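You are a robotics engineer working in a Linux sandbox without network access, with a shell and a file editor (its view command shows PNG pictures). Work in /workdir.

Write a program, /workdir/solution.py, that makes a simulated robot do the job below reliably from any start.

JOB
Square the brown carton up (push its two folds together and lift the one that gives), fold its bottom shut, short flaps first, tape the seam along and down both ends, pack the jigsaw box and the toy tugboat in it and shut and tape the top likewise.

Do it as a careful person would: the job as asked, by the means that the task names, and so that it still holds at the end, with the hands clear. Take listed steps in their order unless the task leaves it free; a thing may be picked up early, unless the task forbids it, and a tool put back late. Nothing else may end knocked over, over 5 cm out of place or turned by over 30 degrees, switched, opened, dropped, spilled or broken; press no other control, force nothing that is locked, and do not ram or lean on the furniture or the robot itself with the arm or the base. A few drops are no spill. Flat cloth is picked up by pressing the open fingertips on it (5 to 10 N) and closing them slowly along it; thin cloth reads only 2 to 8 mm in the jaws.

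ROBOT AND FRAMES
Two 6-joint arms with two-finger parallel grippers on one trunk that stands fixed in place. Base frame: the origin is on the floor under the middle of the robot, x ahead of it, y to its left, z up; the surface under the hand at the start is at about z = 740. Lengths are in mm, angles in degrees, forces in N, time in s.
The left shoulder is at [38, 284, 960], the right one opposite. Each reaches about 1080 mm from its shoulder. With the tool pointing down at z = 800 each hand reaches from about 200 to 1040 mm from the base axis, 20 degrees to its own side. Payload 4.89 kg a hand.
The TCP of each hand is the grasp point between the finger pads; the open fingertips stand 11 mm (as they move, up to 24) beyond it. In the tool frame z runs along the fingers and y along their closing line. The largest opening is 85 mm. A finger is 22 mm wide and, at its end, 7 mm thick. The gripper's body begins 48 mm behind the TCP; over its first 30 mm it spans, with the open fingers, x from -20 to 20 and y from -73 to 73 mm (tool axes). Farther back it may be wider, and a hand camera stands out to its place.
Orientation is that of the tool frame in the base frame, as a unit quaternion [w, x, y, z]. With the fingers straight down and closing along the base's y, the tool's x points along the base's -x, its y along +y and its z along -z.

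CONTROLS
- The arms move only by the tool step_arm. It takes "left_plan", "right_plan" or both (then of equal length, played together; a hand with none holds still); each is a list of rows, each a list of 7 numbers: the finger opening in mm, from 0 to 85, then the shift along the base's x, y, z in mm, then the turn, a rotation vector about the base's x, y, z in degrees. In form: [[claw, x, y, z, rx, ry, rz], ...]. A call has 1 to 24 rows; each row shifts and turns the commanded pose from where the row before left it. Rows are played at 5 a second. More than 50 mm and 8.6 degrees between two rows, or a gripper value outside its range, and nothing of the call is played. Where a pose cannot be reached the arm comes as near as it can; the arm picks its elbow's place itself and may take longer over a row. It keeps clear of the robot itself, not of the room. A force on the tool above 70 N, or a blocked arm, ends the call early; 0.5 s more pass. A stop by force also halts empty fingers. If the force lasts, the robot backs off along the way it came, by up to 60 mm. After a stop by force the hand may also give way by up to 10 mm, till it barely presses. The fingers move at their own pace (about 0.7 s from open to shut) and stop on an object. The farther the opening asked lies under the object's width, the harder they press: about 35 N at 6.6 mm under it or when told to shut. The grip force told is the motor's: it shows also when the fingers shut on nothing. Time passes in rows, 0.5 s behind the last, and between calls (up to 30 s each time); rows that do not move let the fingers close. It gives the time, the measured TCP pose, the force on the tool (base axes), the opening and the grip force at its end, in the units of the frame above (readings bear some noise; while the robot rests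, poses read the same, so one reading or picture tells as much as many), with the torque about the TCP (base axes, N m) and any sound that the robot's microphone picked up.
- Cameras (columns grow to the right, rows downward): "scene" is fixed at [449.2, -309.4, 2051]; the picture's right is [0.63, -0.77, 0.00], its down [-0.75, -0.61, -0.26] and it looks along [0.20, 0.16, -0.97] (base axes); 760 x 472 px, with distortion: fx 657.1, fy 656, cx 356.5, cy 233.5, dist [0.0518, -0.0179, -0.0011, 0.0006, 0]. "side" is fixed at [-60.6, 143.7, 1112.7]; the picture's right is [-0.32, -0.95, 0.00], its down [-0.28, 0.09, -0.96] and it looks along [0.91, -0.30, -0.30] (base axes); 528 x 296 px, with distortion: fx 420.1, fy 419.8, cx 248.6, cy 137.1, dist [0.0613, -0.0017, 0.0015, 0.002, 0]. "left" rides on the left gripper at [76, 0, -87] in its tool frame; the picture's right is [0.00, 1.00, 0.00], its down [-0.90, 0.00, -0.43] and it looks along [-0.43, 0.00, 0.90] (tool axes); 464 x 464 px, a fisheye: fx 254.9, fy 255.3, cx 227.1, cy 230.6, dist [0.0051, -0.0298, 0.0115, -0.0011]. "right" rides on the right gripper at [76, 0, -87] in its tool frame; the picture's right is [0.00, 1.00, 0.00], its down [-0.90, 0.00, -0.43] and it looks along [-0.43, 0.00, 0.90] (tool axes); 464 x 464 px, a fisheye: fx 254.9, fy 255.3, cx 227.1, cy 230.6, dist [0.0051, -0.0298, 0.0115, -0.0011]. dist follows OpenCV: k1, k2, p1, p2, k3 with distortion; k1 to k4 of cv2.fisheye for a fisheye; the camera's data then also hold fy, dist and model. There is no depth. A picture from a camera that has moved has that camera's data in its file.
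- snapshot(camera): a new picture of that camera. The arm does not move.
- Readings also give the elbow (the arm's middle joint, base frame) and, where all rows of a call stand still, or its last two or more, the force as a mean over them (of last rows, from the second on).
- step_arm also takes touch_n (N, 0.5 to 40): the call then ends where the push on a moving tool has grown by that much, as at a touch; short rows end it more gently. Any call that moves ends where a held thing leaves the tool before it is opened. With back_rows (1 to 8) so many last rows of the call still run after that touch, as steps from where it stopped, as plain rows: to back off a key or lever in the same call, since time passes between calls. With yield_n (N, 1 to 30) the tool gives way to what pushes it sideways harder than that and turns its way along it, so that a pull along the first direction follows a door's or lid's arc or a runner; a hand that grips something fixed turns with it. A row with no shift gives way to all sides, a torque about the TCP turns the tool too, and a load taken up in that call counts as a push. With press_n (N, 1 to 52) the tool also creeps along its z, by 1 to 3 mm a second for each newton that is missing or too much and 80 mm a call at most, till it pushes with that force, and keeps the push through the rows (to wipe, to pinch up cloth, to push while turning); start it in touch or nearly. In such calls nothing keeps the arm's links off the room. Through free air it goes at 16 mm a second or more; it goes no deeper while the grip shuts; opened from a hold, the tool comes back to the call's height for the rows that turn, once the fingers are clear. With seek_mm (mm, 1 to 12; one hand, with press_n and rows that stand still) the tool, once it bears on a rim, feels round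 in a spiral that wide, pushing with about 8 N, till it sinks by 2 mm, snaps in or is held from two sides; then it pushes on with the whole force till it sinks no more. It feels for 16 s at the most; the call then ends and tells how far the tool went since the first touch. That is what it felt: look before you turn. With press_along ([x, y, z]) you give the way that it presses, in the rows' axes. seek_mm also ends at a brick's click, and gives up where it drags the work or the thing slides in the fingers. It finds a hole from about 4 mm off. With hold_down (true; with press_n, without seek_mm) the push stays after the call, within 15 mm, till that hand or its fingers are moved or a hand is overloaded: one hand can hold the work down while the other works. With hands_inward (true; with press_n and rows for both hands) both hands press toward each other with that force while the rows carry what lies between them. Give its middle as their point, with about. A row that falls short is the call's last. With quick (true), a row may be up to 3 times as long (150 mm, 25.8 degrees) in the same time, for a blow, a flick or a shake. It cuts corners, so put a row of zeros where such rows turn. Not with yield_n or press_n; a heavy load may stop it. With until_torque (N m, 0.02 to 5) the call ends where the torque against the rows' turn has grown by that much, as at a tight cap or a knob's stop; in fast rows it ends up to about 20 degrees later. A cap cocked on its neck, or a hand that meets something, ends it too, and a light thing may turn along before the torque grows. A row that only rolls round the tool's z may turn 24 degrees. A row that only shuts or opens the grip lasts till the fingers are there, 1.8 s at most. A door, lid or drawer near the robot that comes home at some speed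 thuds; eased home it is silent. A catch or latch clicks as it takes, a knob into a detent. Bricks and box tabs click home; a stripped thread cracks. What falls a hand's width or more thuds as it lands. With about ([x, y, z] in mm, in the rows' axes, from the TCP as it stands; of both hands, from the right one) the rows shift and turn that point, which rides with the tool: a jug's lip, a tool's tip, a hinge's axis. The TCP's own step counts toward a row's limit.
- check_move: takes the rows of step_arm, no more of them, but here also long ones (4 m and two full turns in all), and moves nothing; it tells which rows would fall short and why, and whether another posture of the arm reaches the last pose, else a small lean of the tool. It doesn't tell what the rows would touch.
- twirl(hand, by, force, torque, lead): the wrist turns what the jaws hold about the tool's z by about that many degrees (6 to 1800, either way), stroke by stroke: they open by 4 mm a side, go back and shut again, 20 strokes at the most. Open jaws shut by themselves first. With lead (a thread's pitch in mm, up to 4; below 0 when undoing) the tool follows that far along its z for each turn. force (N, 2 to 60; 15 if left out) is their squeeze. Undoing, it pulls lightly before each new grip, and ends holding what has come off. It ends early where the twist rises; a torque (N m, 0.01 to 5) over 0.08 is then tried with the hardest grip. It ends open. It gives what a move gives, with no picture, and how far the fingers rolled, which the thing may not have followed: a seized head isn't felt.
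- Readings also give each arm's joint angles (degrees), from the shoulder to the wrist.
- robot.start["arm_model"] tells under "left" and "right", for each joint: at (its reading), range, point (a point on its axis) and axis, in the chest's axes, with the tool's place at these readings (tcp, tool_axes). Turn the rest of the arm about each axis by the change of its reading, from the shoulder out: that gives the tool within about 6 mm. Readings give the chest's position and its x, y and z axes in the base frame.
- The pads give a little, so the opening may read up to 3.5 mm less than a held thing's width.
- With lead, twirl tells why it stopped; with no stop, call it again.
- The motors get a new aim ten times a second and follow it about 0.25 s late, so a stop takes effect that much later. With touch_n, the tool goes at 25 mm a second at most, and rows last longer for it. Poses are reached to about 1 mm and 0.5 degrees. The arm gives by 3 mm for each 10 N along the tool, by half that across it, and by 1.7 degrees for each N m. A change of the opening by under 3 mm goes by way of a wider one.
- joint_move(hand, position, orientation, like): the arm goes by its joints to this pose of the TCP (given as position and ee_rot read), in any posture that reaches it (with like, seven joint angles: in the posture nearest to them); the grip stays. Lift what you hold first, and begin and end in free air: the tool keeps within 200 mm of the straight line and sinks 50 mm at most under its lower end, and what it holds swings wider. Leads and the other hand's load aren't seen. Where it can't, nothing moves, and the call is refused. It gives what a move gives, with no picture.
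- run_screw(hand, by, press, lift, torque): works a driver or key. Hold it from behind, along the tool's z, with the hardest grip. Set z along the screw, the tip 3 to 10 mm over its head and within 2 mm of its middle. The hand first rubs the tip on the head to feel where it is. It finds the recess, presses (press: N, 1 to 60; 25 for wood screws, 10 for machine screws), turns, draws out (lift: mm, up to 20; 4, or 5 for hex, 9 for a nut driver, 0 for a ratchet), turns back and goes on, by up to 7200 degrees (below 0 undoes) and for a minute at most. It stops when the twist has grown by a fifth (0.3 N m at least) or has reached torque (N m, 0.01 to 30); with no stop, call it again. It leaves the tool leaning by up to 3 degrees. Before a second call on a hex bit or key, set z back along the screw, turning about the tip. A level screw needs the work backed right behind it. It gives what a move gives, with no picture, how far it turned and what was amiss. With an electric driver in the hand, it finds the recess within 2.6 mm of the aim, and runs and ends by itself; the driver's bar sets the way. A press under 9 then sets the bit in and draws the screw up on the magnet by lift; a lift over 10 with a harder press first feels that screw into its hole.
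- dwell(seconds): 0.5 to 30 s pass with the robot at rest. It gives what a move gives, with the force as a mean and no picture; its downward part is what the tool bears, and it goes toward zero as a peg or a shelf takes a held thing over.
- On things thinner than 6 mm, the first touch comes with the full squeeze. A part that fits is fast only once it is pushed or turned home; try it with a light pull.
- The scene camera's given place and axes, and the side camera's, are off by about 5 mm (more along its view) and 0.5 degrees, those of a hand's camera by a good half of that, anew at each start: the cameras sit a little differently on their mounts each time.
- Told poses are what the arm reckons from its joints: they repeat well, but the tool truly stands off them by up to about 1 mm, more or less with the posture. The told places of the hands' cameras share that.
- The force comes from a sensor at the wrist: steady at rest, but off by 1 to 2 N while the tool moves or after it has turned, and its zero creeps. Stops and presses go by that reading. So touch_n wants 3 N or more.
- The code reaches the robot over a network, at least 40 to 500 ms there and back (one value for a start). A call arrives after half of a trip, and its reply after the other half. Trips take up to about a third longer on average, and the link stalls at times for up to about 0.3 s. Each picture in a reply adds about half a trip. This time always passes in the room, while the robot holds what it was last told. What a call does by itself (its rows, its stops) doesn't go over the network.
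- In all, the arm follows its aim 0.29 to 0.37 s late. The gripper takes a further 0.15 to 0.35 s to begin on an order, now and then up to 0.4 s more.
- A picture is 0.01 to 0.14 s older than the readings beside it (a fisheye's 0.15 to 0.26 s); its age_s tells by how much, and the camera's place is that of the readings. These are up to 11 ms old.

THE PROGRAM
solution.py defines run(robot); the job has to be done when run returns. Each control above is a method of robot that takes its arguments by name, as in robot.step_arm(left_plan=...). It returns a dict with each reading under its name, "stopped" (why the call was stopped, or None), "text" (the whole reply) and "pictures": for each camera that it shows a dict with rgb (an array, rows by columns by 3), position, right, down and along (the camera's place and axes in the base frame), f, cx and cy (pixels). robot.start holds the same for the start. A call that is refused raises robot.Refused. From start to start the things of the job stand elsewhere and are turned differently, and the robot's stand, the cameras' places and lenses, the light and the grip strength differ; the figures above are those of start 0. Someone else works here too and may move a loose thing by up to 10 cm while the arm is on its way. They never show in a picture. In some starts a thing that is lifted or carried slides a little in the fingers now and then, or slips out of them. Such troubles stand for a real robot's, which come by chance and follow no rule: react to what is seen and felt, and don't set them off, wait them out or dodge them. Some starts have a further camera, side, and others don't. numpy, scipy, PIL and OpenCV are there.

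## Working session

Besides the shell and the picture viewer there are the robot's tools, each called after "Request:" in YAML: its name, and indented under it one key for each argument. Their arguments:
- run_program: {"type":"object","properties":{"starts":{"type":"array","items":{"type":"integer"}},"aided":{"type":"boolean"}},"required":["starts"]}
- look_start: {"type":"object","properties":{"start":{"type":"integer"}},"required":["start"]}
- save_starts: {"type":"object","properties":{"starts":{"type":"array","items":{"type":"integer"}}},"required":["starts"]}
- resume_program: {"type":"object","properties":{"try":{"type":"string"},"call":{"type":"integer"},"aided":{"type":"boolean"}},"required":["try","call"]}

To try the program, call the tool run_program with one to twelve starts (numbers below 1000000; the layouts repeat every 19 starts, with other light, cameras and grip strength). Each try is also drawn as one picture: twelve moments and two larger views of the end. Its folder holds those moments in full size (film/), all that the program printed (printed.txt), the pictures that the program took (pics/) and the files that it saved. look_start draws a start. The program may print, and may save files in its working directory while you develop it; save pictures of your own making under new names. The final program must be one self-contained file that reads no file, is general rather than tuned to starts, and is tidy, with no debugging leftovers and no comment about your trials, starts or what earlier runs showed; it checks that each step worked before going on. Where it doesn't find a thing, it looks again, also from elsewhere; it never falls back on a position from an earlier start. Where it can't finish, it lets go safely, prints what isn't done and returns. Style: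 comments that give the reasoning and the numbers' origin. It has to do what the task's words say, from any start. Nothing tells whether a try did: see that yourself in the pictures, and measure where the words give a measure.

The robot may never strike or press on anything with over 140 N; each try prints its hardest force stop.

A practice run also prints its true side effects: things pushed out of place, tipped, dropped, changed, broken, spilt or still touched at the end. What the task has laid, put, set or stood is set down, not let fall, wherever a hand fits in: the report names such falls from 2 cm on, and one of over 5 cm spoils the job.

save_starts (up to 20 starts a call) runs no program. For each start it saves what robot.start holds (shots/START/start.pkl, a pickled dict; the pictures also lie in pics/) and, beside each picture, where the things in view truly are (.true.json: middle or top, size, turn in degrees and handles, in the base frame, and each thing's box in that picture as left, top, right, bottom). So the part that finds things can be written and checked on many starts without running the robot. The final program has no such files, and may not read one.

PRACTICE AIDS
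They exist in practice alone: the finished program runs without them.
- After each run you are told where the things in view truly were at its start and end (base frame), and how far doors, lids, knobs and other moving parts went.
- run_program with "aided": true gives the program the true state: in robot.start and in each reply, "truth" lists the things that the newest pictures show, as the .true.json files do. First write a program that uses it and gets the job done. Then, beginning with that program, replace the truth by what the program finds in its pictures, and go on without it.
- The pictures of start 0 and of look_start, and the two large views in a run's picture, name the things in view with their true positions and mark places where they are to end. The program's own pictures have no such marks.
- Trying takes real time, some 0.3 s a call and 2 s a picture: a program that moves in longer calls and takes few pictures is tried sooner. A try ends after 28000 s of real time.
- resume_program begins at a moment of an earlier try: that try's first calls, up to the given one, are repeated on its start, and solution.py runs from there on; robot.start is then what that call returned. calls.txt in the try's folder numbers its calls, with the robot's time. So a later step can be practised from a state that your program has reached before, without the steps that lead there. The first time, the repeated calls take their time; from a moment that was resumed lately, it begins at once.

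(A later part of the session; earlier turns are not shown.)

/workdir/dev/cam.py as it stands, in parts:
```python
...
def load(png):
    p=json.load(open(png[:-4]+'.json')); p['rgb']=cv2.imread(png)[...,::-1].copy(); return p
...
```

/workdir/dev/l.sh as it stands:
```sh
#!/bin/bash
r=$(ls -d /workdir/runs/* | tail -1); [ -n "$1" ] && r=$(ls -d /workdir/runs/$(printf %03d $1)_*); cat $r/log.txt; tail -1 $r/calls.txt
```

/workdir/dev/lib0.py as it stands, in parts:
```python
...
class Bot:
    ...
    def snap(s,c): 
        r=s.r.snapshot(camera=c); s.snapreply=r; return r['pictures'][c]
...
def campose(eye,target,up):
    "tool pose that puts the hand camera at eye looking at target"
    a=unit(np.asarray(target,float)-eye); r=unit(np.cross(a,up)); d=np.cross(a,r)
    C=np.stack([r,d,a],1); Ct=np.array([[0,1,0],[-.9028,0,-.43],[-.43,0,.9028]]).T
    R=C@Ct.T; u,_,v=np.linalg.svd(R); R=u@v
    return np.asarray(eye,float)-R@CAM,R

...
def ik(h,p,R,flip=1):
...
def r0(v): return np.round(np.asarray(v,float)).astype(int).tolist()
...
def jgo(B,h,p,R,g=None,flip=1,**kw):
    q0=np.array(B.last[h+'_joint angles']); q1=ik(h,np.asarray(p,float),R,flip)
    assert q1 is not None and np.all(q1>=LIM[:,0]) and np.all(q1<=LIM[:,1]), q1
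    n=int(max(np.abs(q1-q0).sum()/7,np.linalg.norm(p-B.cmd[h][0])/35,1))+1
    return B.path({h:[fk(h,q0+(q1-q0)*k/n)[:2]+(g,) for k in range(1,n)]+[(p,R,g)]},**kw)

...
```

Request:
resume_program:
  try: "025_start2"
  call: 110
  aided: true

```text
start 2: the program crashed; ended at 360 s after 42 calls; force stops 0; side effects: tape gun is still touched; picture: runs/030_start2/film.png
truly, at the start (base frame, mm): brown carton middle [639.0, -128.0, 742.0], turned -29.0 degrees; jigsaw box middle [569.0, 128.0, 760.0], turned -85.0 degrees; brown carton inside top [615.0, -171.0, 818.0], turned -29.0 degrees; toy tugboat middle [438.0, 15.0, 763.0], turned 132.0 degrees; brown carton back bottom flap middle [724.0, -283.0, 751.0], turned to 0.0 degrees (shut 90.0, open 0.0); brown carton left top flap middle [651.0, -32.0, 748.0], turned to 0.0 degrees (shut 90.0, open 0.0); brown carton front bottom flap middle [593.0, -210.0, 742.0], turned to 0.0 degrees (shut 90.0, open 0.0); brown carton back wall middle [770.0, -200.0, 751.0], turned to 178.0 degrees (shut 90.0, open 0.0); brown carton front top flap middle [684.0, -46.0, 742.0], turned to 0.0 degrees (shut 90.0, open 0.0); brown carton left bottom flap middle [564.0, -190.0, 748.0], turned to 0.0 degrees (shut 90.0, open 0.0); brown carton left wall middle [608.0, -111.0, 748.0], turned to 2.0 degrees (shut 90.0, open 0.0); red tape gun middle [961.0, -420.0, 769.0], turned 59.0 degrees; brown carton back top flap middle [815.0, -118.0, 751.0], turned to 0.0 degrees (shut 90.0, open 0.0)
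truly, at the end (base frame, mm): brown carton middle [642.0, -193.0, 871.0], turned 0.0 degrees; jigsaw box middle [569.0, 128.0, 760.0], turned -85.0 degrees; brown carton inside top [641.0, -116.0, 921.0], turned 0.0 degrees; toy tugboat middle [438.0, 15.0, 763.0], turned 132.0 degrees; red tape gun middle [593.0, -319.0, 1168.0], turned -3.0 degrees; brown carton back bottom flap middle [642.0, -78.0, 927.0], turned to 90.3 degrees (shut 90.0, open 0.0); brown carton right bottom flap middle [716.0, -115.0, 923.0], turned to 90.0 degrees (shut 90.0, open 0.0); brown carton front bottom flap middle [642.0, -155.0, 927.0], turned to 90.2 degrees (shut 90.0, open 0.0); brown carton left bottom flap middle [568.0, -117.0, 923.0], turned to 90.0 degrees (shut 90.0, open 0.0); brown carton back wall middle [642.0, -39.0, 871.0], turned to 90.5 degrees (shut 90.0, open 0.0); brown carton right wall middle [754.0, -115.0, 871.0], turned to 89.5 degrees (shut 90.0, open 0.0); brown carton left wall middle [530.0, -117.0, 871.0], turned to 89.5 degrees (shut 90.0, open 0.0); brown carton back top flap middle [642.0, -40.0, 778.0], turned to 1.2 degrees (shut 90.0, open 0.0); brown carton right top flap middle [754.0, -115.0, 782.0], turned to -0.0 degrees (shut 90.0, open 0.0); brown carton front top flap middle [642.0, -193.0, 778.0], turned to 0.1 degrees (shut 90.0, open 0.0); brown carton left top flap middle [530.0, -117.0, 782.0], turned to 0.0 degrees (shut 90.0, open 0.0)
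truly, parts that move: brown carton back bottom flap turns from 90 (shut) to 0 (open) degrees: 0 at the start, 0 to 90.3 on the way, 90.3 at the end; brown carton left top flap turns from 90 (shut) to 0 (open) degrees: 0 at the start, 0 to 0 on the way, 0 at the end; brown carton front bottom flap turns from 90 (shut) to 0 (open) degrees: 0 at the start, 0 to 90.3 on the way, 90.2 at the end; brown carton back wall turns from 90 (shut) to 0 (open) degrees: 178 at the start, 90.4 to 178 on the way, 90.5 at the end; brown carton front top flap turns from 90 (shut) to 0 (open) degrees: 0 at the start, -0.2 to 0.3 on the way, 0.1 at the end; brown carton left bottom flap turns from 90 (shut) to 0 (open) degrees: 0 at the start, 0 to 90 on the way, 90 at the end; brown carton left wall turns from 90 (shut) to 0 (open) degrees: 2 at the start, 2 to 89.6 on the way, 89.5 at the end; brown carton back top flap turns from 90 (shut) to 0 (open) degrees: 0 at the start, 0 to 1.4 on the way, 1.2 at the end
Traceback (most recent call last):
  File "solution.py", line 169, in run
    jgo(B,'left',*campose(eye,M+(eye-M)*[.4,0,0],Z)); B.snap('left')
    ~~~^^^^^^^^^^^^^^^^^^^^^^^^^^^^^^^^^^^^^^^^^^^^^
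  File "solution.py", line 131, in jgo
    assert q1 is not None and np.all(q1>=LIM[:,0]) and np.all(q1<=LIM[:,1]), q1
           ^^^^^^^^^^^^^^^^^^^^^^^^^^^^^^^^^^^^^^^^^^^^^^^^^^^^^^^^^^^^^^^^
AssertionError: None
```

```bash
cd /workdir/dev; ./l.sh | cut -c1-84 | tr '\n' '|' | sed 's/   !! heard://g; s/ y0 t90//g' | tr '|' '\n' | tail -n +14; ./v.py H=330 right:-1@100,0,464,230  side@150,60,380,220 left:1,2
```

```text
 rip
top roller [51.2, -0.4, 11.5] F [1.0, 1.0, 7.5] L [1, -2, 24] C[641,-193,871]
   !! stopped in row 4 (left hand): the held thing left the tool
left up roller [50.9, -0.1, 11.5] F [0.4, 0.5, 9.3] L [0, -2, -2] C[641,-193,871] y0
left down roller [50.5, 0.6, 11.1] F [-0.2, 1.4, 9.0] L [-3, 2, 14] C[641,-193,871] 
 rip, rip, rip
top roller [-48.6, -0.2, 11.4] F [1.5, 0.9, 7.4] L [-2, 3, 14] C[641,-193,871] y0 t9
 rip, rip
top roller [-104.6, -0.6, 11.3] F [1.2, 0.9, 8.8] L [-2, 3, 15] C[641,-193,871] y0 t
edge roller [-117.7, -0.2, 5.2] F [-2.3, 1.3, 4.7] L [-2, 3, 15] C[641,-193,871] y0 
edge roller [-121.8, -0.4, 2.2] F [-2.3, 0.9, 3.8] L [-2, 3, 15] C[641,-193,871] y0 
edge roller [-126.0, 0.8, -5.0] F [-1.6, 1.6, 0.7] L [-2, 3, 15] C[641,-193,871] y0 
 rip
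edge roller [-124.1, 1.3, -8.6] F [-5.6, 1.3, 0.7] L [-1, 2, 14] C[642,-193,872] y0 
 rip
down roller [-123.6, 0.7, -31.5] F [-4.9, 1.1, 0.2] L [-2, 2, 14] C[642,-193,872] y0
 rip
down roller [-123.7, 0.8, -55.7] F [-4.9, 1.0, 1.3] L [-1, 2, 15] C[642,-193,871] y0
off roller [-127.7, -0.3, -56.6] F [0.3, 1.8, 0.6] L [-1, 2, 15] C[642,-193,871] y0 
away roller [-135.0, 0.1, -56.4] F [0.7, 1.2, 0.5] L [-1, 2, 15] C[642,-193,871] y0 
away roller [-143.8, 0.6, -56.3] F [0.9, 1.0, 0.3] L [-2, 2, 15] C[642,-193,871] y0 
away roller [-151.5, -0.0, -56.8] F [0.6, 0.8, 0.3] L [-2, 2, 15] C[642,-193,871] y0
   !! right hand short: row 2 (row 2: the arm would meet the robot's body; short by 
away roller [-157.0, 0.4, -56.7] F [0.6, 1.1, 0.5] L [-2, 2, 15] C[642,-193,871] y0 
   !! right hand short: row 1 (row 1: the arm would meet the robot's body; short by 
away roller [-156.8, -0.2, -56.7] F [0.6, 1.1, 0.4] L [-2, 3, 14] C[642,-193,871] y0
   !! right hand short: row 1 (row 1: the arm would meet the robot's body; short by 
away roller [-156.8, -0.2, -56.7] F [0.4, 0.9, 0.5] L [-1, 2, 15] C[642,-193,871] y0
 snap
   !! stopped in row 3 (left hand): the held thing left the tool
152 360.1 s step_arm
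Traceback (most recent call last):
  File "/workdir/dev/./v.py", line 13, in <module>
    if ix: fs=eval(f'fs[{ix}]') if ':' in ix else [fs[int(i)] for i in ix.split(',')]
                                                   ~~^^^^^^^^
IndexError: list index out of range
```

```bash
cd /workdir/dev
cat > e17.py <<'E'
def run(robot):
    B=Bot(robot); B.gap={'left':60,'right':0}; M=np.array([641,-116,929.])
    B.snap('side'); B.snap('scene')
    for eye,t in((M+[170,170,110],M+[90,0,-10]),(M+[-190,110,110],M+[-90,0,-10])):
        jgo(B,'left',*campose(eye,t,Z)); B.snap('left')
E
cat lib0.py e17.py > ../solution.py; python3 - <<'E'
from lib0 import *
M=np.array([641,-116,929.])
for eye,t in((M+[170,170,110],M+[90,0,-10]),(M+[-190,110,110],M+[-90,0,-10])):
    p,R=campose(eye,t,Z); print(r0(p),ik('left',p,R))
E
```

```text
[778, -16, 953] [ 5.82031403 75.46088658  0.         13.12580894 19.15450729 20.59266827
 19.35425866]
[496, -56, 945] [ 28.25546667  39.95889129   0.         126.803203   242.53646418
  71.08317169 175.30151518]
```

```bash
cd /workdir/dev; sed -i 's/for eye,t in(.*/for eye,t in((M+[165,150,130],M+[90,0,-10]),):/' e17.py;  cat lib0.py e17.py > ../solution.py
```

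```text
(no output)
```

Request:
resume_program:
  try: "030_start2"
  call: 152
  aided: true

```text
start 2: the program ran to its end; ended at 370 s after 5 calls; force stops 0; side effects: tape gun is still touched; carton leaflet is still touched; picture: runs/031_start2/film.png
truly, at the start (base frame, mm): brown carton middle [639.0, -128.0, 742.0], turned -29.0 degrees; jigsaw box middle [569.0, 128.0, 760.0], turned -85.0 degrees; brown carton inside top [615.0, -171.0, 818.0], turned -29.0 degrees; toy tugboat middle [438.0, 15.0, 763.0], turned 132.0 degrees; brown carton back bottom flap middle [724.0, -283.0, 751.0], turned to 0.0 degrees (shut 90.0, open 0.0); brown carton left top flap middle [651.0, -32.0, 748.0], turned to 0.0 degrees (shut 90.0, open 0.0); brown carton front bottom flap middle [593.0, -210.0, 742.0], turned to 0.0 degrees (shut 90.0, open 0.0); brown carton back wall middle [770.0, -200.0, 751.0], turned to 178.0 degrees (shut 90.0, open 0.0); brown carton front top flap middle [684.0, -46.0, 742.0], turned to 0.0 degrees (shut 90.0, open 0.0); brown carton left bottom flap middle [564.0, -190.0, 748.0], turned to 0.0 degrees (shut 90.0, open 0.0); brown carton left wall middle [608.0, -111.0, 748.0], turned to 2.0 degrees (shut 90.0, open 0.0); red tape gun middle [961.0, -420.0, 769.0], turned 59.0 degrees; brown carton back top flap middle [815.0, -118.0, 751.0], turned to 0.0 degrees (shut 90.0, open 0.0)
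truly, at the end (base frame, mm): brown carton middle [642.0, -193.0, 871.0], turned 0.0 degrees; jigsaw box middle [569.0, 128.0, 760.0], turned -85.0 degrees; brown carton inside top [641.0, -116.0, 921.0], turned 0.0 degrees; toy tugboat middle [438.0, 15.0, 763.0], turned 132.0 degrees; red tape gun middle [587.0, -318.0, 1177.0], turned 0.0 degrees; brown carton right bottom flap middle [715.0, -115.0, 923.0], turned to 90.0 degrees (shut 90.0, open 0.0); brown carton right wall middle [753.0, -115.0, 871.0], turned to 89.5 degrees (shut 90.0, open 0.0); brown carton back bottom flap middle [642.0, -77.0, 927.0], turned to 90.3 degrees (shut 90.0, open 0.0); brown carton back wall middle [642.0, -39.0, 871.0], turned to 90.5 degrees (shut 90.0, open 0.0); brown carton front bottom flap middle [641.0, -155.0, 927.0], turned to 90.2 degrees (shut 90.0, open 0.0); brown carton right top flap middle [753.0, -115.0, 782.0], turned to -0.0 degrees (shut 90.0, open 0.0); brown carton left bottom flap middle [568.0, -117.0, 923.0], turned to 90.0 degrees (shut 90.0, open 0.0); brown carton back top flap middle [642.0, -40.0, 778.0], turned to 1.2 degrees (shut 90.0, open 0.0); leaflet middle [985.0, 53.0, 873.0], turned -49.0 degrees; brown carton left wall middle [530.0, -116.0, 871.0], turned to 89.5 degrees (shut 90.0, open 0.0); brown carton front top flap middle [642.0, -193.0, 778.0], turned to 0.3 degrees (shut 90.0, open 0.0)
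truly, parts that move: brown carton back bottom flap turns from 90 (shut) to 0 (open) degrees: 0 at the start, 0 to 90.3 on the way, 90.3 at the end; brown carton left top flap turns from 90 (shut) to 0 (open) degrees: 0 at the start, 0 to 0 on the way, 0 at the end; brown carton front bottom flap turns from 90 (shut) to 0 (open) degrees: 0 at the start, 0 to 90.3 on the way, 90.2 at the end; brown carton back wall turns from 90 (shut) to 0 (open) degrees: 178 at the start, 90.4 to 178 on the way, 90.5 at the end; brown carton front top flap turns from 90 (shut) to 0 (open) degrees: 0 at the start, -0.2 to 0.3 on the way, 0.3 at the end; brown carton left bottom flap turns from 90 (shut) to 0 (open) degrees: 0 at the start, 0 to 90 on the way, 90 at the end; brown carton left wall turns from 90 (shut) to 0 (open) degrees: 2 at the start, 2 to 89.6 on the way, 89.5 at the end; brown carton back top flap turns from 90 (shut) to 0 (open) degrees: 0 at the start, 0 to 1.4 on the way, 1.2 at the end
```

```bash
cd /workdir/dev; ./l.sh; ./v.py H=400  side@150,60,380,220 scene@250,80,520,350 left
```

```text
   !! the left wrist leant on something, up to 11 N
157 370.2 s snapshot
/workdir/runs/031_start2
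```

View /workdir/pics/a.png

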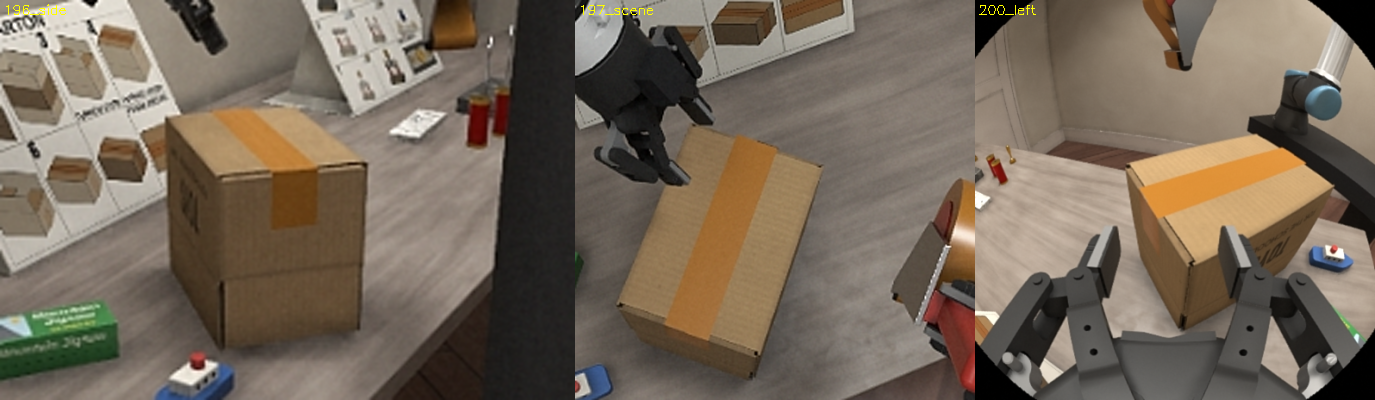

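```bash
cd /workdir/dev
python3 - <<'E'
import json,glob,numpy as np,cv2
from cam import *
for i in range(19):
    T={}
    for f in glob.glob(f'/workdir/shots/{i}/pics/*.true.json'):
        for o in json.load(open(f))['things']: T[o['name']]=o
    def s(n): 
        o=T.get(n); return '      -        ' if not o else '%4d,%4d y%4d'%(o['centre'][0],o['centre'][1],o['yaw'])
    print('%2d'%i,'C',s('brown carton'),'J',s('jigsaw box'),'B',s('toy tugboat'),'G',s('red tape gun'),'L',s('leaflet'),len(glob.glob(f'/workdir/shots/{i}/pics/*side.png')))
E
cat cam.py
```

```text
 0 C  703,-120 y -32 J  550,  86 y  41 B  493, -54 y-119 G 1015,-424 y  58 L       -         1
 1 C  718,-127 y -63 J  679, 155 y-152 B  575,  50 y  -8 G 1018,-414 y  52 L       -         1
 2 C  639,-128 y -29 J  569, 128 y -85 B  438,  15 y 132 G  961,-420 y  59 L       -         1
 3 C  679,-103 y -66 J  706, 149 y -93 B  484,  58 y 125 G       -         L 1036,  53 y -48 1
 4 C  750, -20 y -62 J  640, 234 y 133 B  487, 124 y 143 G       -         L       -         1
 5 C  586,  47 y -64 J  483, 217 y-177 B  333, 171 y-151 G       -         L  937, 202 y -48 1
 6 C  616, -41 y -61 J  607, 234 y -92 B  473, 194 y-154 G       -         L  936, 153 y -48 1
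 7 C  638, -37 y -57 J  509, 171 y 177 B  419,  18 y -71 G       -         L  986, 103 y -48 1
 8 C  831,-176 y -98 J  991,  71 y -72 B  817, 134 y  53 G       -         L       -         1
 9 C  597,  40 y -61 J  399, 195 y   5 B  388,  19 y -87 G       -         L       -         1
10 C  776, -97 y -80 J  780, 145 y  20 B  649, 126 y -88 G       -         L       -         1
11 C  711,-189 y -71 J  736, 122 y  -7 B  413,  -9 y  92 G       -         L       -         1
12 C  695, -32 y -82 J  454, 114 y   7 B  387, -49 y -42 G       -         L       -         1
13 C  620, -59 y -63 J  621, 142 y-150 B  435,  99 y-113 G       -         L       -         1
14 C  573,  72 y -34 J  561, 296 y -10 B  328, 158 y-134 G       -         L       -         1
15 C  644, -16 y -51 J  680, 201 y 172 B  459, 199 y  88 G       -         L  986, 153 y -48 1
16 C  676,  45 y  -6 J  417,  43 y -28 B  356, -67 y-118 G       -         L  766, 416 y  -3 1
17 C  597,  19 y -27 J  629, 268 y-129 B  387,  33 y 159 G       -         L       -         1
18 C  707, -30 y -59 J  723, 221 y 127 B  510, 128 y  74 G       -         L       -         1
import numpy as np, cv2, json, pickle
def project(p, P):
    P=np.asarray(P,float); d=P-np.asarray(p['position'])
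    x=d@np.asarray(p['right']); y=d@np.asarray(p['down']); z=d@np.asarray(p['along'])
    k=p.get('dist',[0]*5)
    if p.get('model')=='fisheye':
        r=np.hypot(x,y)+1e-9; th=np.arctan2(r,z)
        td=th*(1+k[0]*th**2+k[1]*th**4+k[2]*th**6+k[3]*th**8)
        a=x/r*td; b=y/r*td
    else:
        z=np.maximum(z,1e-3)
        a0=x/z;b0=y/z;r2=a0*a0+b0*b0
        g=1+k[0]*r2+k[1]*r2*r2+k[4]*r2**3
        a=a0*g+2*k[2]*a0*b0+k[3]*(r2+2*a0*a0); b=b0*g+k[2]*(r2+2*b0*b0)+2*k[3]*a0*b0
    return np.stack([p['f']*a+p['cx'],p.get('fy',p['f'])*b+p['cy']],-1)
def ray(p,uv):
    uv=np.asarray(uv,float).reshape(-1,1,2)
    K=np.array([[p['f'],0,p['cx']],[0,p.get('fy',p['f']),p['cy']],[0,0,1]])
    if p.get('model')=='fisheye': n=cv2.fisheye.undistortPoints(uv,K,np.array(p['dist'],float))
    else: n=cv2.undistortPoints(uv,K,np.array(p['dist'],float))
    n=n.reshape(-1,2)
    d=n[:,:1]*np.asarray(p['right'])+n[:,1:]*np.asarray(p['down'])+np.asarray(p['along'])
    return d/np.linalg.norm(d,axis=1,keepdims=True)
def onplane(p,uv,z):
    d=ray(p,uv); o=np.asarray(p['position']); return o+d*((z-o[2])/d[:,2])[:,None]
def warp(p,origin,eu,ev,nu,nv):
    u,v=np.meshgrid(np.arange(nu),np.arange(nv))
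    P=np.asarray(origin,float)+u[...,None]*np.asarray(eu,float)+v[...,None]*np.asarray(ev,float)
    m=project(p,P).astype(np.float32)
    return cv2.remap(p['rgb'],m[...,0],m[...,1],cv2.INTER_CUBIC)
def top(p,z=740,x0=1300,y0=700,s=3,nx=1300,ny=1500):
    return warp(p,[x0,y0,z],[0,-s,0],[-s,0,0],int(ny/s),int(nx/s))
def load(png):
    p=json.load(open(png[:-4]+'.json')); p['rgb']=cv2.imread(png)[...,::-1].copy(); return p
def save(n,im): cv2.imwrite(n,np.ascontiguousarray(im[...,::-1]))
def start(i): return pickle.load(open(f'/workdir/shots/{i}/start.pkl','rb'))
def truth(i):
    T={}
    for c in ('scene','left','right','side'):
        try:
            for o in json.load(open(f'/workdir/shots/{i}/pics/000_{c}.true.json'))['things']: T.setdefault(o['name'],o)
        except FileNotFoundError: pass
    return T
def grid(L,n):
    L=list(L)
    while len(L)%n: L.append(np.zeros_like(L[0]))
    return np.vstack([np.hstack(L[j:j+n]) for j in range(0,len(L),n)])
```

```bash
cd /workdir; ls; ls dev; cat dev/lib0.py
```

```text
dev
pics
runs
shots
solution.py
start0
cam.py
e1.py
e10.py
e11.py
e12.py
e13.py
e14.py
e15.py
e16.py
e17.py
e2.py
e3.py
e4.py
e5.py
e6.py
e7.py
e8.py
e9.py
gunpos.py
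l.sh
lib0.py
t.py
v.py
import numpy as np, cv2, json, time
from scipy.spatial.transform import Rotation as Rot
Z=np.array([0,0,1.])
def unit(v): v=np.asarray(v,float); return v/np.linalg.norm(v)
def rot(axis,deg): return Rot.from_rotvec(unit(axis)*np.radians(deg)).as_matrix()
def hd(deg): return np.array([np.cos(np.radians(deg)),np.sin(np.radians(deg)),0])
def frame(z,x=None,y=None):
    z=unit(z)
    if x is not None: x=unit(x-z*(np.asarray(x)@z)); y=np.cross(z,x)
    else: y=unit(y-z*(np.asarray(y)@z)); x=np.cross(y,z)
    return np.stack([x,y,z],1)
def q2R(q): return Rot.from_quat([q[1],q[2],q[3],q[0]]).as_matrix()
def R2q(R): q=Rot.from_matrix(R).as_quat(); return [float(q[3]),float(q[0]),float(q[1]),float(q[2])]
class Bot:
    def __init__(s,robot):
        s.r=robot; s.last=robot.start; s.gap={}; s.cmd={}
        for h in('left','right'):
            s.cmd[h]=s.pose(h); s.gap[h]=min(85,max(0,s.last[h+'_finger_gap'])) if s.last[h+'_grasp_force']<5 else 0
    def pose(s,h): return np.array(s.last[h+'_position'],float),q2R(s.last[h+'_ee_rot'])
    def F(s,h): return np.array(s.last[h+'_wrist_force'],float)
    def show(s,tag=''):
        L=s.last
        print(tag,'t',L.get('t'),'stop',L.get('stopped'))
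        for h in('left','right'):
            print('   ',h,L[h+'_position'],'F',L[h+'_wrist_force'],'T',L[h+'_wrist_torque'],'gap',L[h+'_finger_gap'],L[h+'_grasp_force'],'q',L[h+'_joint angles'])
    def path(s,paths,step=45,turn=8,retry=4,**kw):
        "paths: hand -> list of (p,R,gap) waypoints, all the same length"
        cur={h:s.cmd[h] for h in paths}; rows={h:[] for h in paths}; ends={h:[] for h in paths}
        for k in range(len(next(iter(paths.values())))):
            n=1; d={}
            for h in paths:
                p,R,g=paths[h][k]; p0,R0=cur[h]
                p=p0 if p is None else np.asarray(p,float); R=R0 if R is None else R
                if g is not None: s.gap[h]=g
                rv=Rot.from_matrix(R@R0.T).as_rotvec(degrees=True)
                d[h]=(p-p0,rv,p0,R0); cur[h]=(p,R)
                n=max(n,int(np.ceil(np.linalg.norm(p-p0)/step-1e-6)),int(np.ceil(np.linalg.norm(rv)/turn-1e-6)))
            for h in paths:
                dp,rv,p0,R0=d[h]
                for i in range(n):
                    rows[h].append([float(s.gap[h])]+list(map(float,dp/n))+list(map(float,rv/n)))
                    ends[h].append((p0+dp*(i+1)/n,Rot.from_rotvec(rv*(i+1)/n,degrees=True).as_matrix()@R0))
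        N=len(next(iter(rows.values())))
        for i in range(0,N,24):
            s.last=s.r.step_arm(**{h+'_plan':rows[h][i:i+24] for h in rows},**kw)
            for h in rows: s.cmd[h]=ends[h][min(i+23,N-1)]
            odd=[l for l in s.last['text'].split('\n') if not l.startswith(('stops so far','left_','right_','chest','t:','truth','left joints allow','right joints allow')) and 'as much as was asked' not in l]
            if odd and (odd!=getattr(s,"odd",None) or 'heard' in odd[0]): log("   !!"," | ".join(odd).replace("out of reach, approached as far as the arm can","short").replace("; the commanded pose is now the measured one","")[:200])
            s.odd=odd
            if s.last['stopped'] and 'held thing left' in s.last['text'] and retry>0:
                import re
                m=re.search(r'stopped in row (\d+)',s.last['text']); k=i+(int(m.group(1))-1 if m else 0)
                idle={h:[s.cmd[h]+(None,)]*(N-k) for h in s.cmd if h not in rows}
                for h in s.cmd: s.cmd[h]=s.pose(h)
                return s.path({**idle,**{h:[ends[h][j]+(rows[h][j][0],) for j in range(k,N)] for h in rows}},step=step*1.1,turn=min(8.5,turn*1.1),retry=retry-1,**kw)
            if s.last['stopped'] or 'short' in s.last['text']:
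                for h in (s.cmd if s.last['stopped'] else rows): s.cmd[h]=s.pose(h)
                return False
        return True
    def go(s,h,p=None,R=None,g=None,**kw): return s.path({h:[(p,R,g)]},**kw)
    def jm(s,h,p,R,like=None):
        kw={} if like is None else {'like':list(map(float,like))}
        s.last=s.r.joint_move(hand=h,position=list(map(float,p)),orientation=R2q(R),**kw); s.cmd[h]=s.pose(h)
    def snap(s,c): 
        r=s.r.snapshot(camera=c); s.snapreply=r; return r['pictures'][c]
CAM=np.array([76,0,-87.]); 
def campose(eye,target,up):
    "tool pose that puts the hand camera at eye looking at target"
    a=unit(np.asarray(target,float)-eye); r=unit(np.cross(a,up)); d=np.cross(a,r)
    C=np.stack([r,d,a],1); Ct=np.array([[0,1,0],[-.9028,0,-.43],[-.43,0,.9028]]).T
    R=C@Ct.T; u,_,v=np.linalg.svd(R); R=u@v
    return np.asarray(eye,float)-R@CAM,R

LIM=np.array([[-170,170],[-95,112],[0,0],[2,164],[-66,273],[-170,170],[-175,175]],float)
def fk(h,q):
    s=1 if h=='right' else -1
    b=np.array([60,-420*s,960.]); R=rot(Z,s*q[0]); y=R[:,1]; n=s*y
    sh=b+138*n; R=R@rot([0,1,0],q[1]); el=b+7*n+425*R[:,2]; R=R@rot([0,1,0],q[3]); w1=el+392*R[:,2]
    R=R@rot([0,1,0],-q[4]); w2=w1+127*n; W=w2+100*R[:,0]; R=R@rot([1,0,0],-s*q[5]); R=R@rot([0,1,0],q[6])
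    T=R@np.array([[-1,0,0],[0,0,s],[0,s,0.]])
    return W+242*T[:,2],T,dict(b=b,sh=sh,el=el,w1=w1,w2=w2,W=W,n=n)
def ik(h,p,R,flip=1):
    s=1 if h=='right' else -1
    b=np.array([60,-420*s,960.]); zt=R[:,2]; W=p-242*zt; d=W-b; r=np.hypot(d[0],d[1])
    if r<140: return None
    a1=np.arctan2(d[1],d[0])-s*np.arcsin(134/r)
    x=np.array([np.cos(a1),np.sin(a1),0]); y=np.array([-x[1],x[0],0]); n=s*y
    c=np.clip(zt@n,-1,1); q6=flip*np.degrees(np.arccos(c))
    a=np.cross(zt,y)*flip; 
    if np.linalg.norm(a)<1e-6: return None
    a=unit(a); phi=np.degrees(np.arctan2(-a[2],a@x))
    w=d-100*a; X,Zz=w@x,w[2]; c4=(X*X+Zz*Zz-425**2-392**2)/(2*425*392)
    if abs(c4)>1: return None
    q4=np.arccos(c4); q2=np.degrees(np.arctan2(X,Zz)-np.arctan2(392*np.sin(q4),425+392*np.cos(q4))); q4=np.degrees(q4)
    q5=(q2+q4-phi+76)%360-76
    q=np.array([s*np.degrees(a1),q2,0,q4,q5,q6,0])
    T=fk(h,q)[1]; q[6]=s*np.degrees(np.arctan2(R[:,0]@T[:,1],R[:,0]@T[:,0]))
    return q
LOG=open('log.txt','a') if __name__!='lib0' else None
def log(*a): print(*a,file=LOG,flush=True)
def r0(v): return np.round(np.asarray(v,float)).astype(int).tolist()
def r1(v): return np.round(np.asarray(v,float),1).tolist()
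def tru(L): return {o['name']:o for o in L.get('truth',[])}
def state(L):
    T=tru(L); s=''
    c=T.get('brown carton')
    if c: s+=f"C{r0(c['centre'])} y{c['yaw']:.0f} t{c['tilt']:.0f} "
    for n in sorted(T):
        if 'now' in T[n] and 'carton' in n and abs(T[n]['now'])>.6:
            w=n.split()[2:]
            if w[1]=='wall':
                if 'W=' not in s: s+=f"W={T[n]['now'] if w[0]!='back' else 180-T[n]['now']:.0f} "
            else: s+=('K' if w[0]=='back' else w[0][0].upper())+w[1][0]+f"={T[n]['now']:.0f} "
    for n in T:
        if 'tape' in n and 'gun' not in n: s+=str({k:v for k,v in T[n].items() if k!='box'})
    return s.replace(', ',',')
def st(B,tag='',hands=('left','right')):
    L=B.last
    log(tag,*[f"{h[0].upper()}{r0(L[h+'_position'])} F{r0(L[h+'_wrist_force'])}".replace(', ',',') for h in hands],state(L),'STOP' if L['stopped'] else '')
ROLLER=np.array([141.5,-50.5,0])
def grip_in_gun(lam=45,a0=-50):
    return np.array([a0,-17,2.]),frame(np.array([np.sin(np.radians(lam)),0,-np.cos(np.radians(lam))]),x=np.array([1.,0,0]))
def gun_tool(rc,c,pitch,grip):
    "tool pose for roller centre rc, roller axis c (level), pitch: 0 = nose straight down, + = handle leaning toward travel m=c x Z"
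    m=np.cross(c,Z); a=-Z*np.cos(np.radians(pitch))-m*np.sin(np.radians(pitch)); G=np.stack([a,np.cross(c,a),c],1)
    return rc+G@(grip[0]-ROLLER),G@grip[1]
def gunstate(L,c):
    g=tru(L).get('red tape gun'); return '' if g is None else f"gun{r0(g['centre'])} H{r0(g['handles'][0])}"
def jgo(B,h,p,R,g=None,flip=1,**kw):
    q0=np.array(B.last[h+'_joint angles']); q1=ik(h,np.asarray(p,float),R,flip)
    assert q1 is not None and np.all(q1>=LIM[:,0]) and np.all(q1<=LIM[:,1]), q1
    n=int(max(np.abs(q1-q0).sum()/7,np.linalg.norm(p-B.cmd[h][0])/35,1))+1
    return B.path({h:[fk(h,q0+(q1-q0)*k/n)[:2]+(g,) for k in range(1,n)]+[(p,R,g)]},**kw)

def sind(a): return np.sin(np.radians(a))
def cosd(a): return np.cos(np.radians(a))
```

```bash
cd /workdir/dev; cat e10.py; cat e12.py
```

```text
def square(robot,B):
    T=tru(B.last); c=T['brown carton']; C=np.array(c['centre']); C[2]=740
    u=hd(c['yaw']); v=hd(c['yaw']+90)
    def RL(t): return frame(-Z+u*np.tan(np.radians(t)),x=-u)
    def RR(t): return frame(-Z-u*np.tan(np.radians(t)),x=u)
    e=np.array([-10.5,0,18.5])
    def L(pt,t): return (pt-RL(t)@e,RL(t),60)
    def Rr(pt,t): return (pt-RR(t)@e,RR(t),60)
    a=C-u*150+Z*3.3; b=C+u*270+Z*3.8
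    jgo(B,'right',*Rr(b+Z*120,12))
    B.path({'left':[L(a+Z*40,9),L(a+Z*8,9)],'right':[Rr(b+Z*40,12),Rr(b+Z*12,12)]})
    B.go('left',B.cmd['left'][0]-Z*20,touch_n=4,step=3); B.go('right',B.cmd['right'][0]-Z*20,touch_n=4,step=3)
    dzL=(B.pose('left')[0]+RL(9)@e)[2]-a[2]; dzR=(B.pose('right')[0]+RR(12)@e)[2]-740-21*sind(12); log('dz',dzL,dzR)
    B.go('right',*Rr(b-u*40+Z*(dzR+4),18),step=10)
    B.go('right',B.cmd['right'][0]-u*30,touch_n=5,step=4); st(B,'met')
    lf=B.pose('left')[0]+RL(9)@e; rf=B.pose('right')[0]+RR(18)@e; log('span',(rf-lf)@u)
    Hb=(lf+rf)/2+u*35; Hb[2]=743.5
    def folds(W,tau,F=None,lift=0):
        d=np.sqrt(220**2+150**2+66000*cosd(W))
        if F is None: F=min(36,650/max(33000*sind(W)/d-3.5,1))
        l=Hb+220*(-cosd(W-tau)*u+sind(W-tau)*Z); r=Hb+150*(cosd(tau)*u+sind(tau)*Z); e=unit(r-l)
        return l+e*F*.35+Z*(dzL+lift),r-e*F*.35+Z*(dzR+lift-F*.09)
    def td(W): return np.degrees(np.arctan2(220*sind(W),150+220*cosd(W)))-max(0,W-90)/5
    def mv(seq,tag,step=8):
        B.path({'left':[L(folds(*s[:3])[0],s[3] if len(s)>3 else 9) for s in seq],'right':[Rr(folds(*s[:3])[1],18) for s in seq]},step=step)
        lf=B.pose('left')[0]+B.pose('left')[1]@e; rf=B.pose('right')[0]+B.pose('right')[1]@e; d=np.linalg.norm(rf-lf)
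        st(B,f'{tag} d={d:.1f} Wd={np.degrees(np.arccos(min(1,(d*d-220**2-150**2)/66000))):.1f}')
    mv([(2,2,36)],'push',4)
    mv([(W,2,None) for W in(4,6,9,12,15)],'15',5)
    mv([(W,2+(td(W)-2)*(W-15)/35,None) for W in(20,25,30,35,40,45,50)],'50')
    mv([(W,td(W),None) for W in(60,70,80,90,100,110,120,126)],'126',12)
    H0=Hb.copy(); H1=np.array([640,-90,743.5])+110*hd(-75); c0={h:B.cmd[h] for h in B.cmd}; dy=-75-c['yaw']
    B.path({h:[(H0+(H1-H0)*k+rot(Z,dy*k)@(c0[h][0]-H0)+Z*l,rot(Z,dy*k)@c0[h][1],60) for k,l in[(0,10)]+[(j/8,10) for j in range(1,9)]+[(1,0)]] for h in c0},step=20); st(B,'moved')
    Hb=H1; u=hd(-75); v=hd(15)
    mv([(W,td(W),2) for W in(120,110,100,92)],'92',12)
    mv([(W,t,2,l) [:3]+(l,) for W,t,l in((87,60,12),(82,65,14),(78,70,16),(75,74,17))],'land',12)
    B.path({'right':[Rr(folds(W,W,0)[1]+u*(75-W)*1.2,18) for W in (70,62)]},step=12); st(B,'rel')
    B.path({'left':[(B.cmd['left'][0]-u*15+Z*5,None,None),(B.cmd['left'][0]-u*30+Z*200,None,None)],'right':[(B.cmd['right'][0]+u*15,None,None),(B.cmd['right'][0]+u*30+Z*80,None,None)]}); st(B,'free'); B.snap('scene')
def stand(robot,B):
    T=tru(B.last); c=T['brown carton']; C=np.array(c['centre'],float); W=[T[n]['now'] for n in T if n.endswith(('left wall','right wall'))][0]
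    u=hd(c['yaw']); v=hd(c['yaw']+90)
    def hands(M,A,W,back=0,g=None):
        "M centre of the tube, A its axes (u, v, n of the front wall)"
        u,v,n=A.T; w=cosd(W)*u+sind(W)*n; z=v*cosd(45)-w*sind(45); R=frame(z,x=v+w)
        return {h:(M+s*110*u-v*(131.5-22)-z*back,R,g) for h,s in(('left',-1),('right',1))}
    def mv(seq,tag,**kw):
        hs=[hands(*s) for s in seq]; B.path({h:[k[h] for k in hs] for h in('left','right')},**kw); st(B,tag)
    A=np.stack([u,v,Z],1); M=lambda W: C+75*(cosd(W)*u+sind(W)*Z)
    H=hands(M(W),A,W,110,50)
    for h in('right','left'):
        log(h,r0(ik(h,*H[h][:2])))
        B.go(h,H[h][0]*[1,1,0]+Z*980); jgo(B,h,H[h][0]*[1,1,0]+Z*980,H[h][1],50); B.go(h,*H[h])
    st(B,'pre'); B.snap('scene')
    mv([(M(W),A,W,0,50)],'in',step=25)
    mv([(M(W),A,W,0,0)],'shut'); log(B.last['left_finger_gap'],B.last['right_finger_gap'])
    mv([(M(W)+Z*20,A,W),(M(90)+Z*90,A,90)],'lift',step=20); log(B.last['left_wrist_torque'],B.last['right_wrist_torque'])
    P=np.array([640,-120,0.]); M0=M(90)+Z*90; M1=P+Z*905
    seq=[(M0+(M1-M0)*k/12,rot(Z,-c['yaw']*k/12)@rot(u,-90*k/12)@A,90) for k in range(1,13)]
    mv(seq,'up'); B.snap('scene')
    mv([(P+Z*(740+131.5),seq[-1][1],90)],'down',step=10); B.snap('scene')
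def run(robot):
    B=Bot(robot); square(robot,B); stand(robot,B)
def run(robot):
    B=Bot(robot); B.gap={'left':0,'right':0}
    B.path({h:[(None,None,40)] for h in B.cmd}); st(B,'open')
    B.path({h:[(B.cmd[h][0]-B.cmd[h][1][:,2]*90,None,40)] for h in B.cmd}); st(B,'off')
    B.last=robot.dwell(seconds=5); st(B,'dwell')
    T=tru(B.last); M=(np.array(T['brown carton left wall']['centre'])+T['brown carton right wall']['centre'])/2; M[2]=923
    u=hd(0); v=hd(90); e=np.array([-10.5,0,22]); S={'left':-1,'right':1}
    def tip(h,a,r=55,off=0,lean=8):
        o=S[h]*u; R=frame(-Z-o*np.tan(np.radians(lean)),x=o)
        return M+o*112+r*(-sind(a)*o+cosd(a)*Z)+2*(cosd(a)*o+sind(a)*Z)-R@e+off,R,25
    for h in('right','left'): jgo(B,h,*tip(h,0,off=S[h]*u*20+Z*70))
    B.path({h:[tip(h,0,off=S[h]*u*15)] for h in S}); st(B,'pre'); B.snap('scene')
    for a in list(range(10,131,15))+[110,90,70,50]:
        ok=B.path({h:[tip(h,a)]*3 for h in S},step=5); st(B,f'a={a}')
        if a in(55,100): B.snap('left')
        if not ok: break
    B.path({h:[(B.cmd[h][0]+Z*80+S[h]*u*20,None,None)] for h in S}); st(B,'off'); B.snap('left')
```

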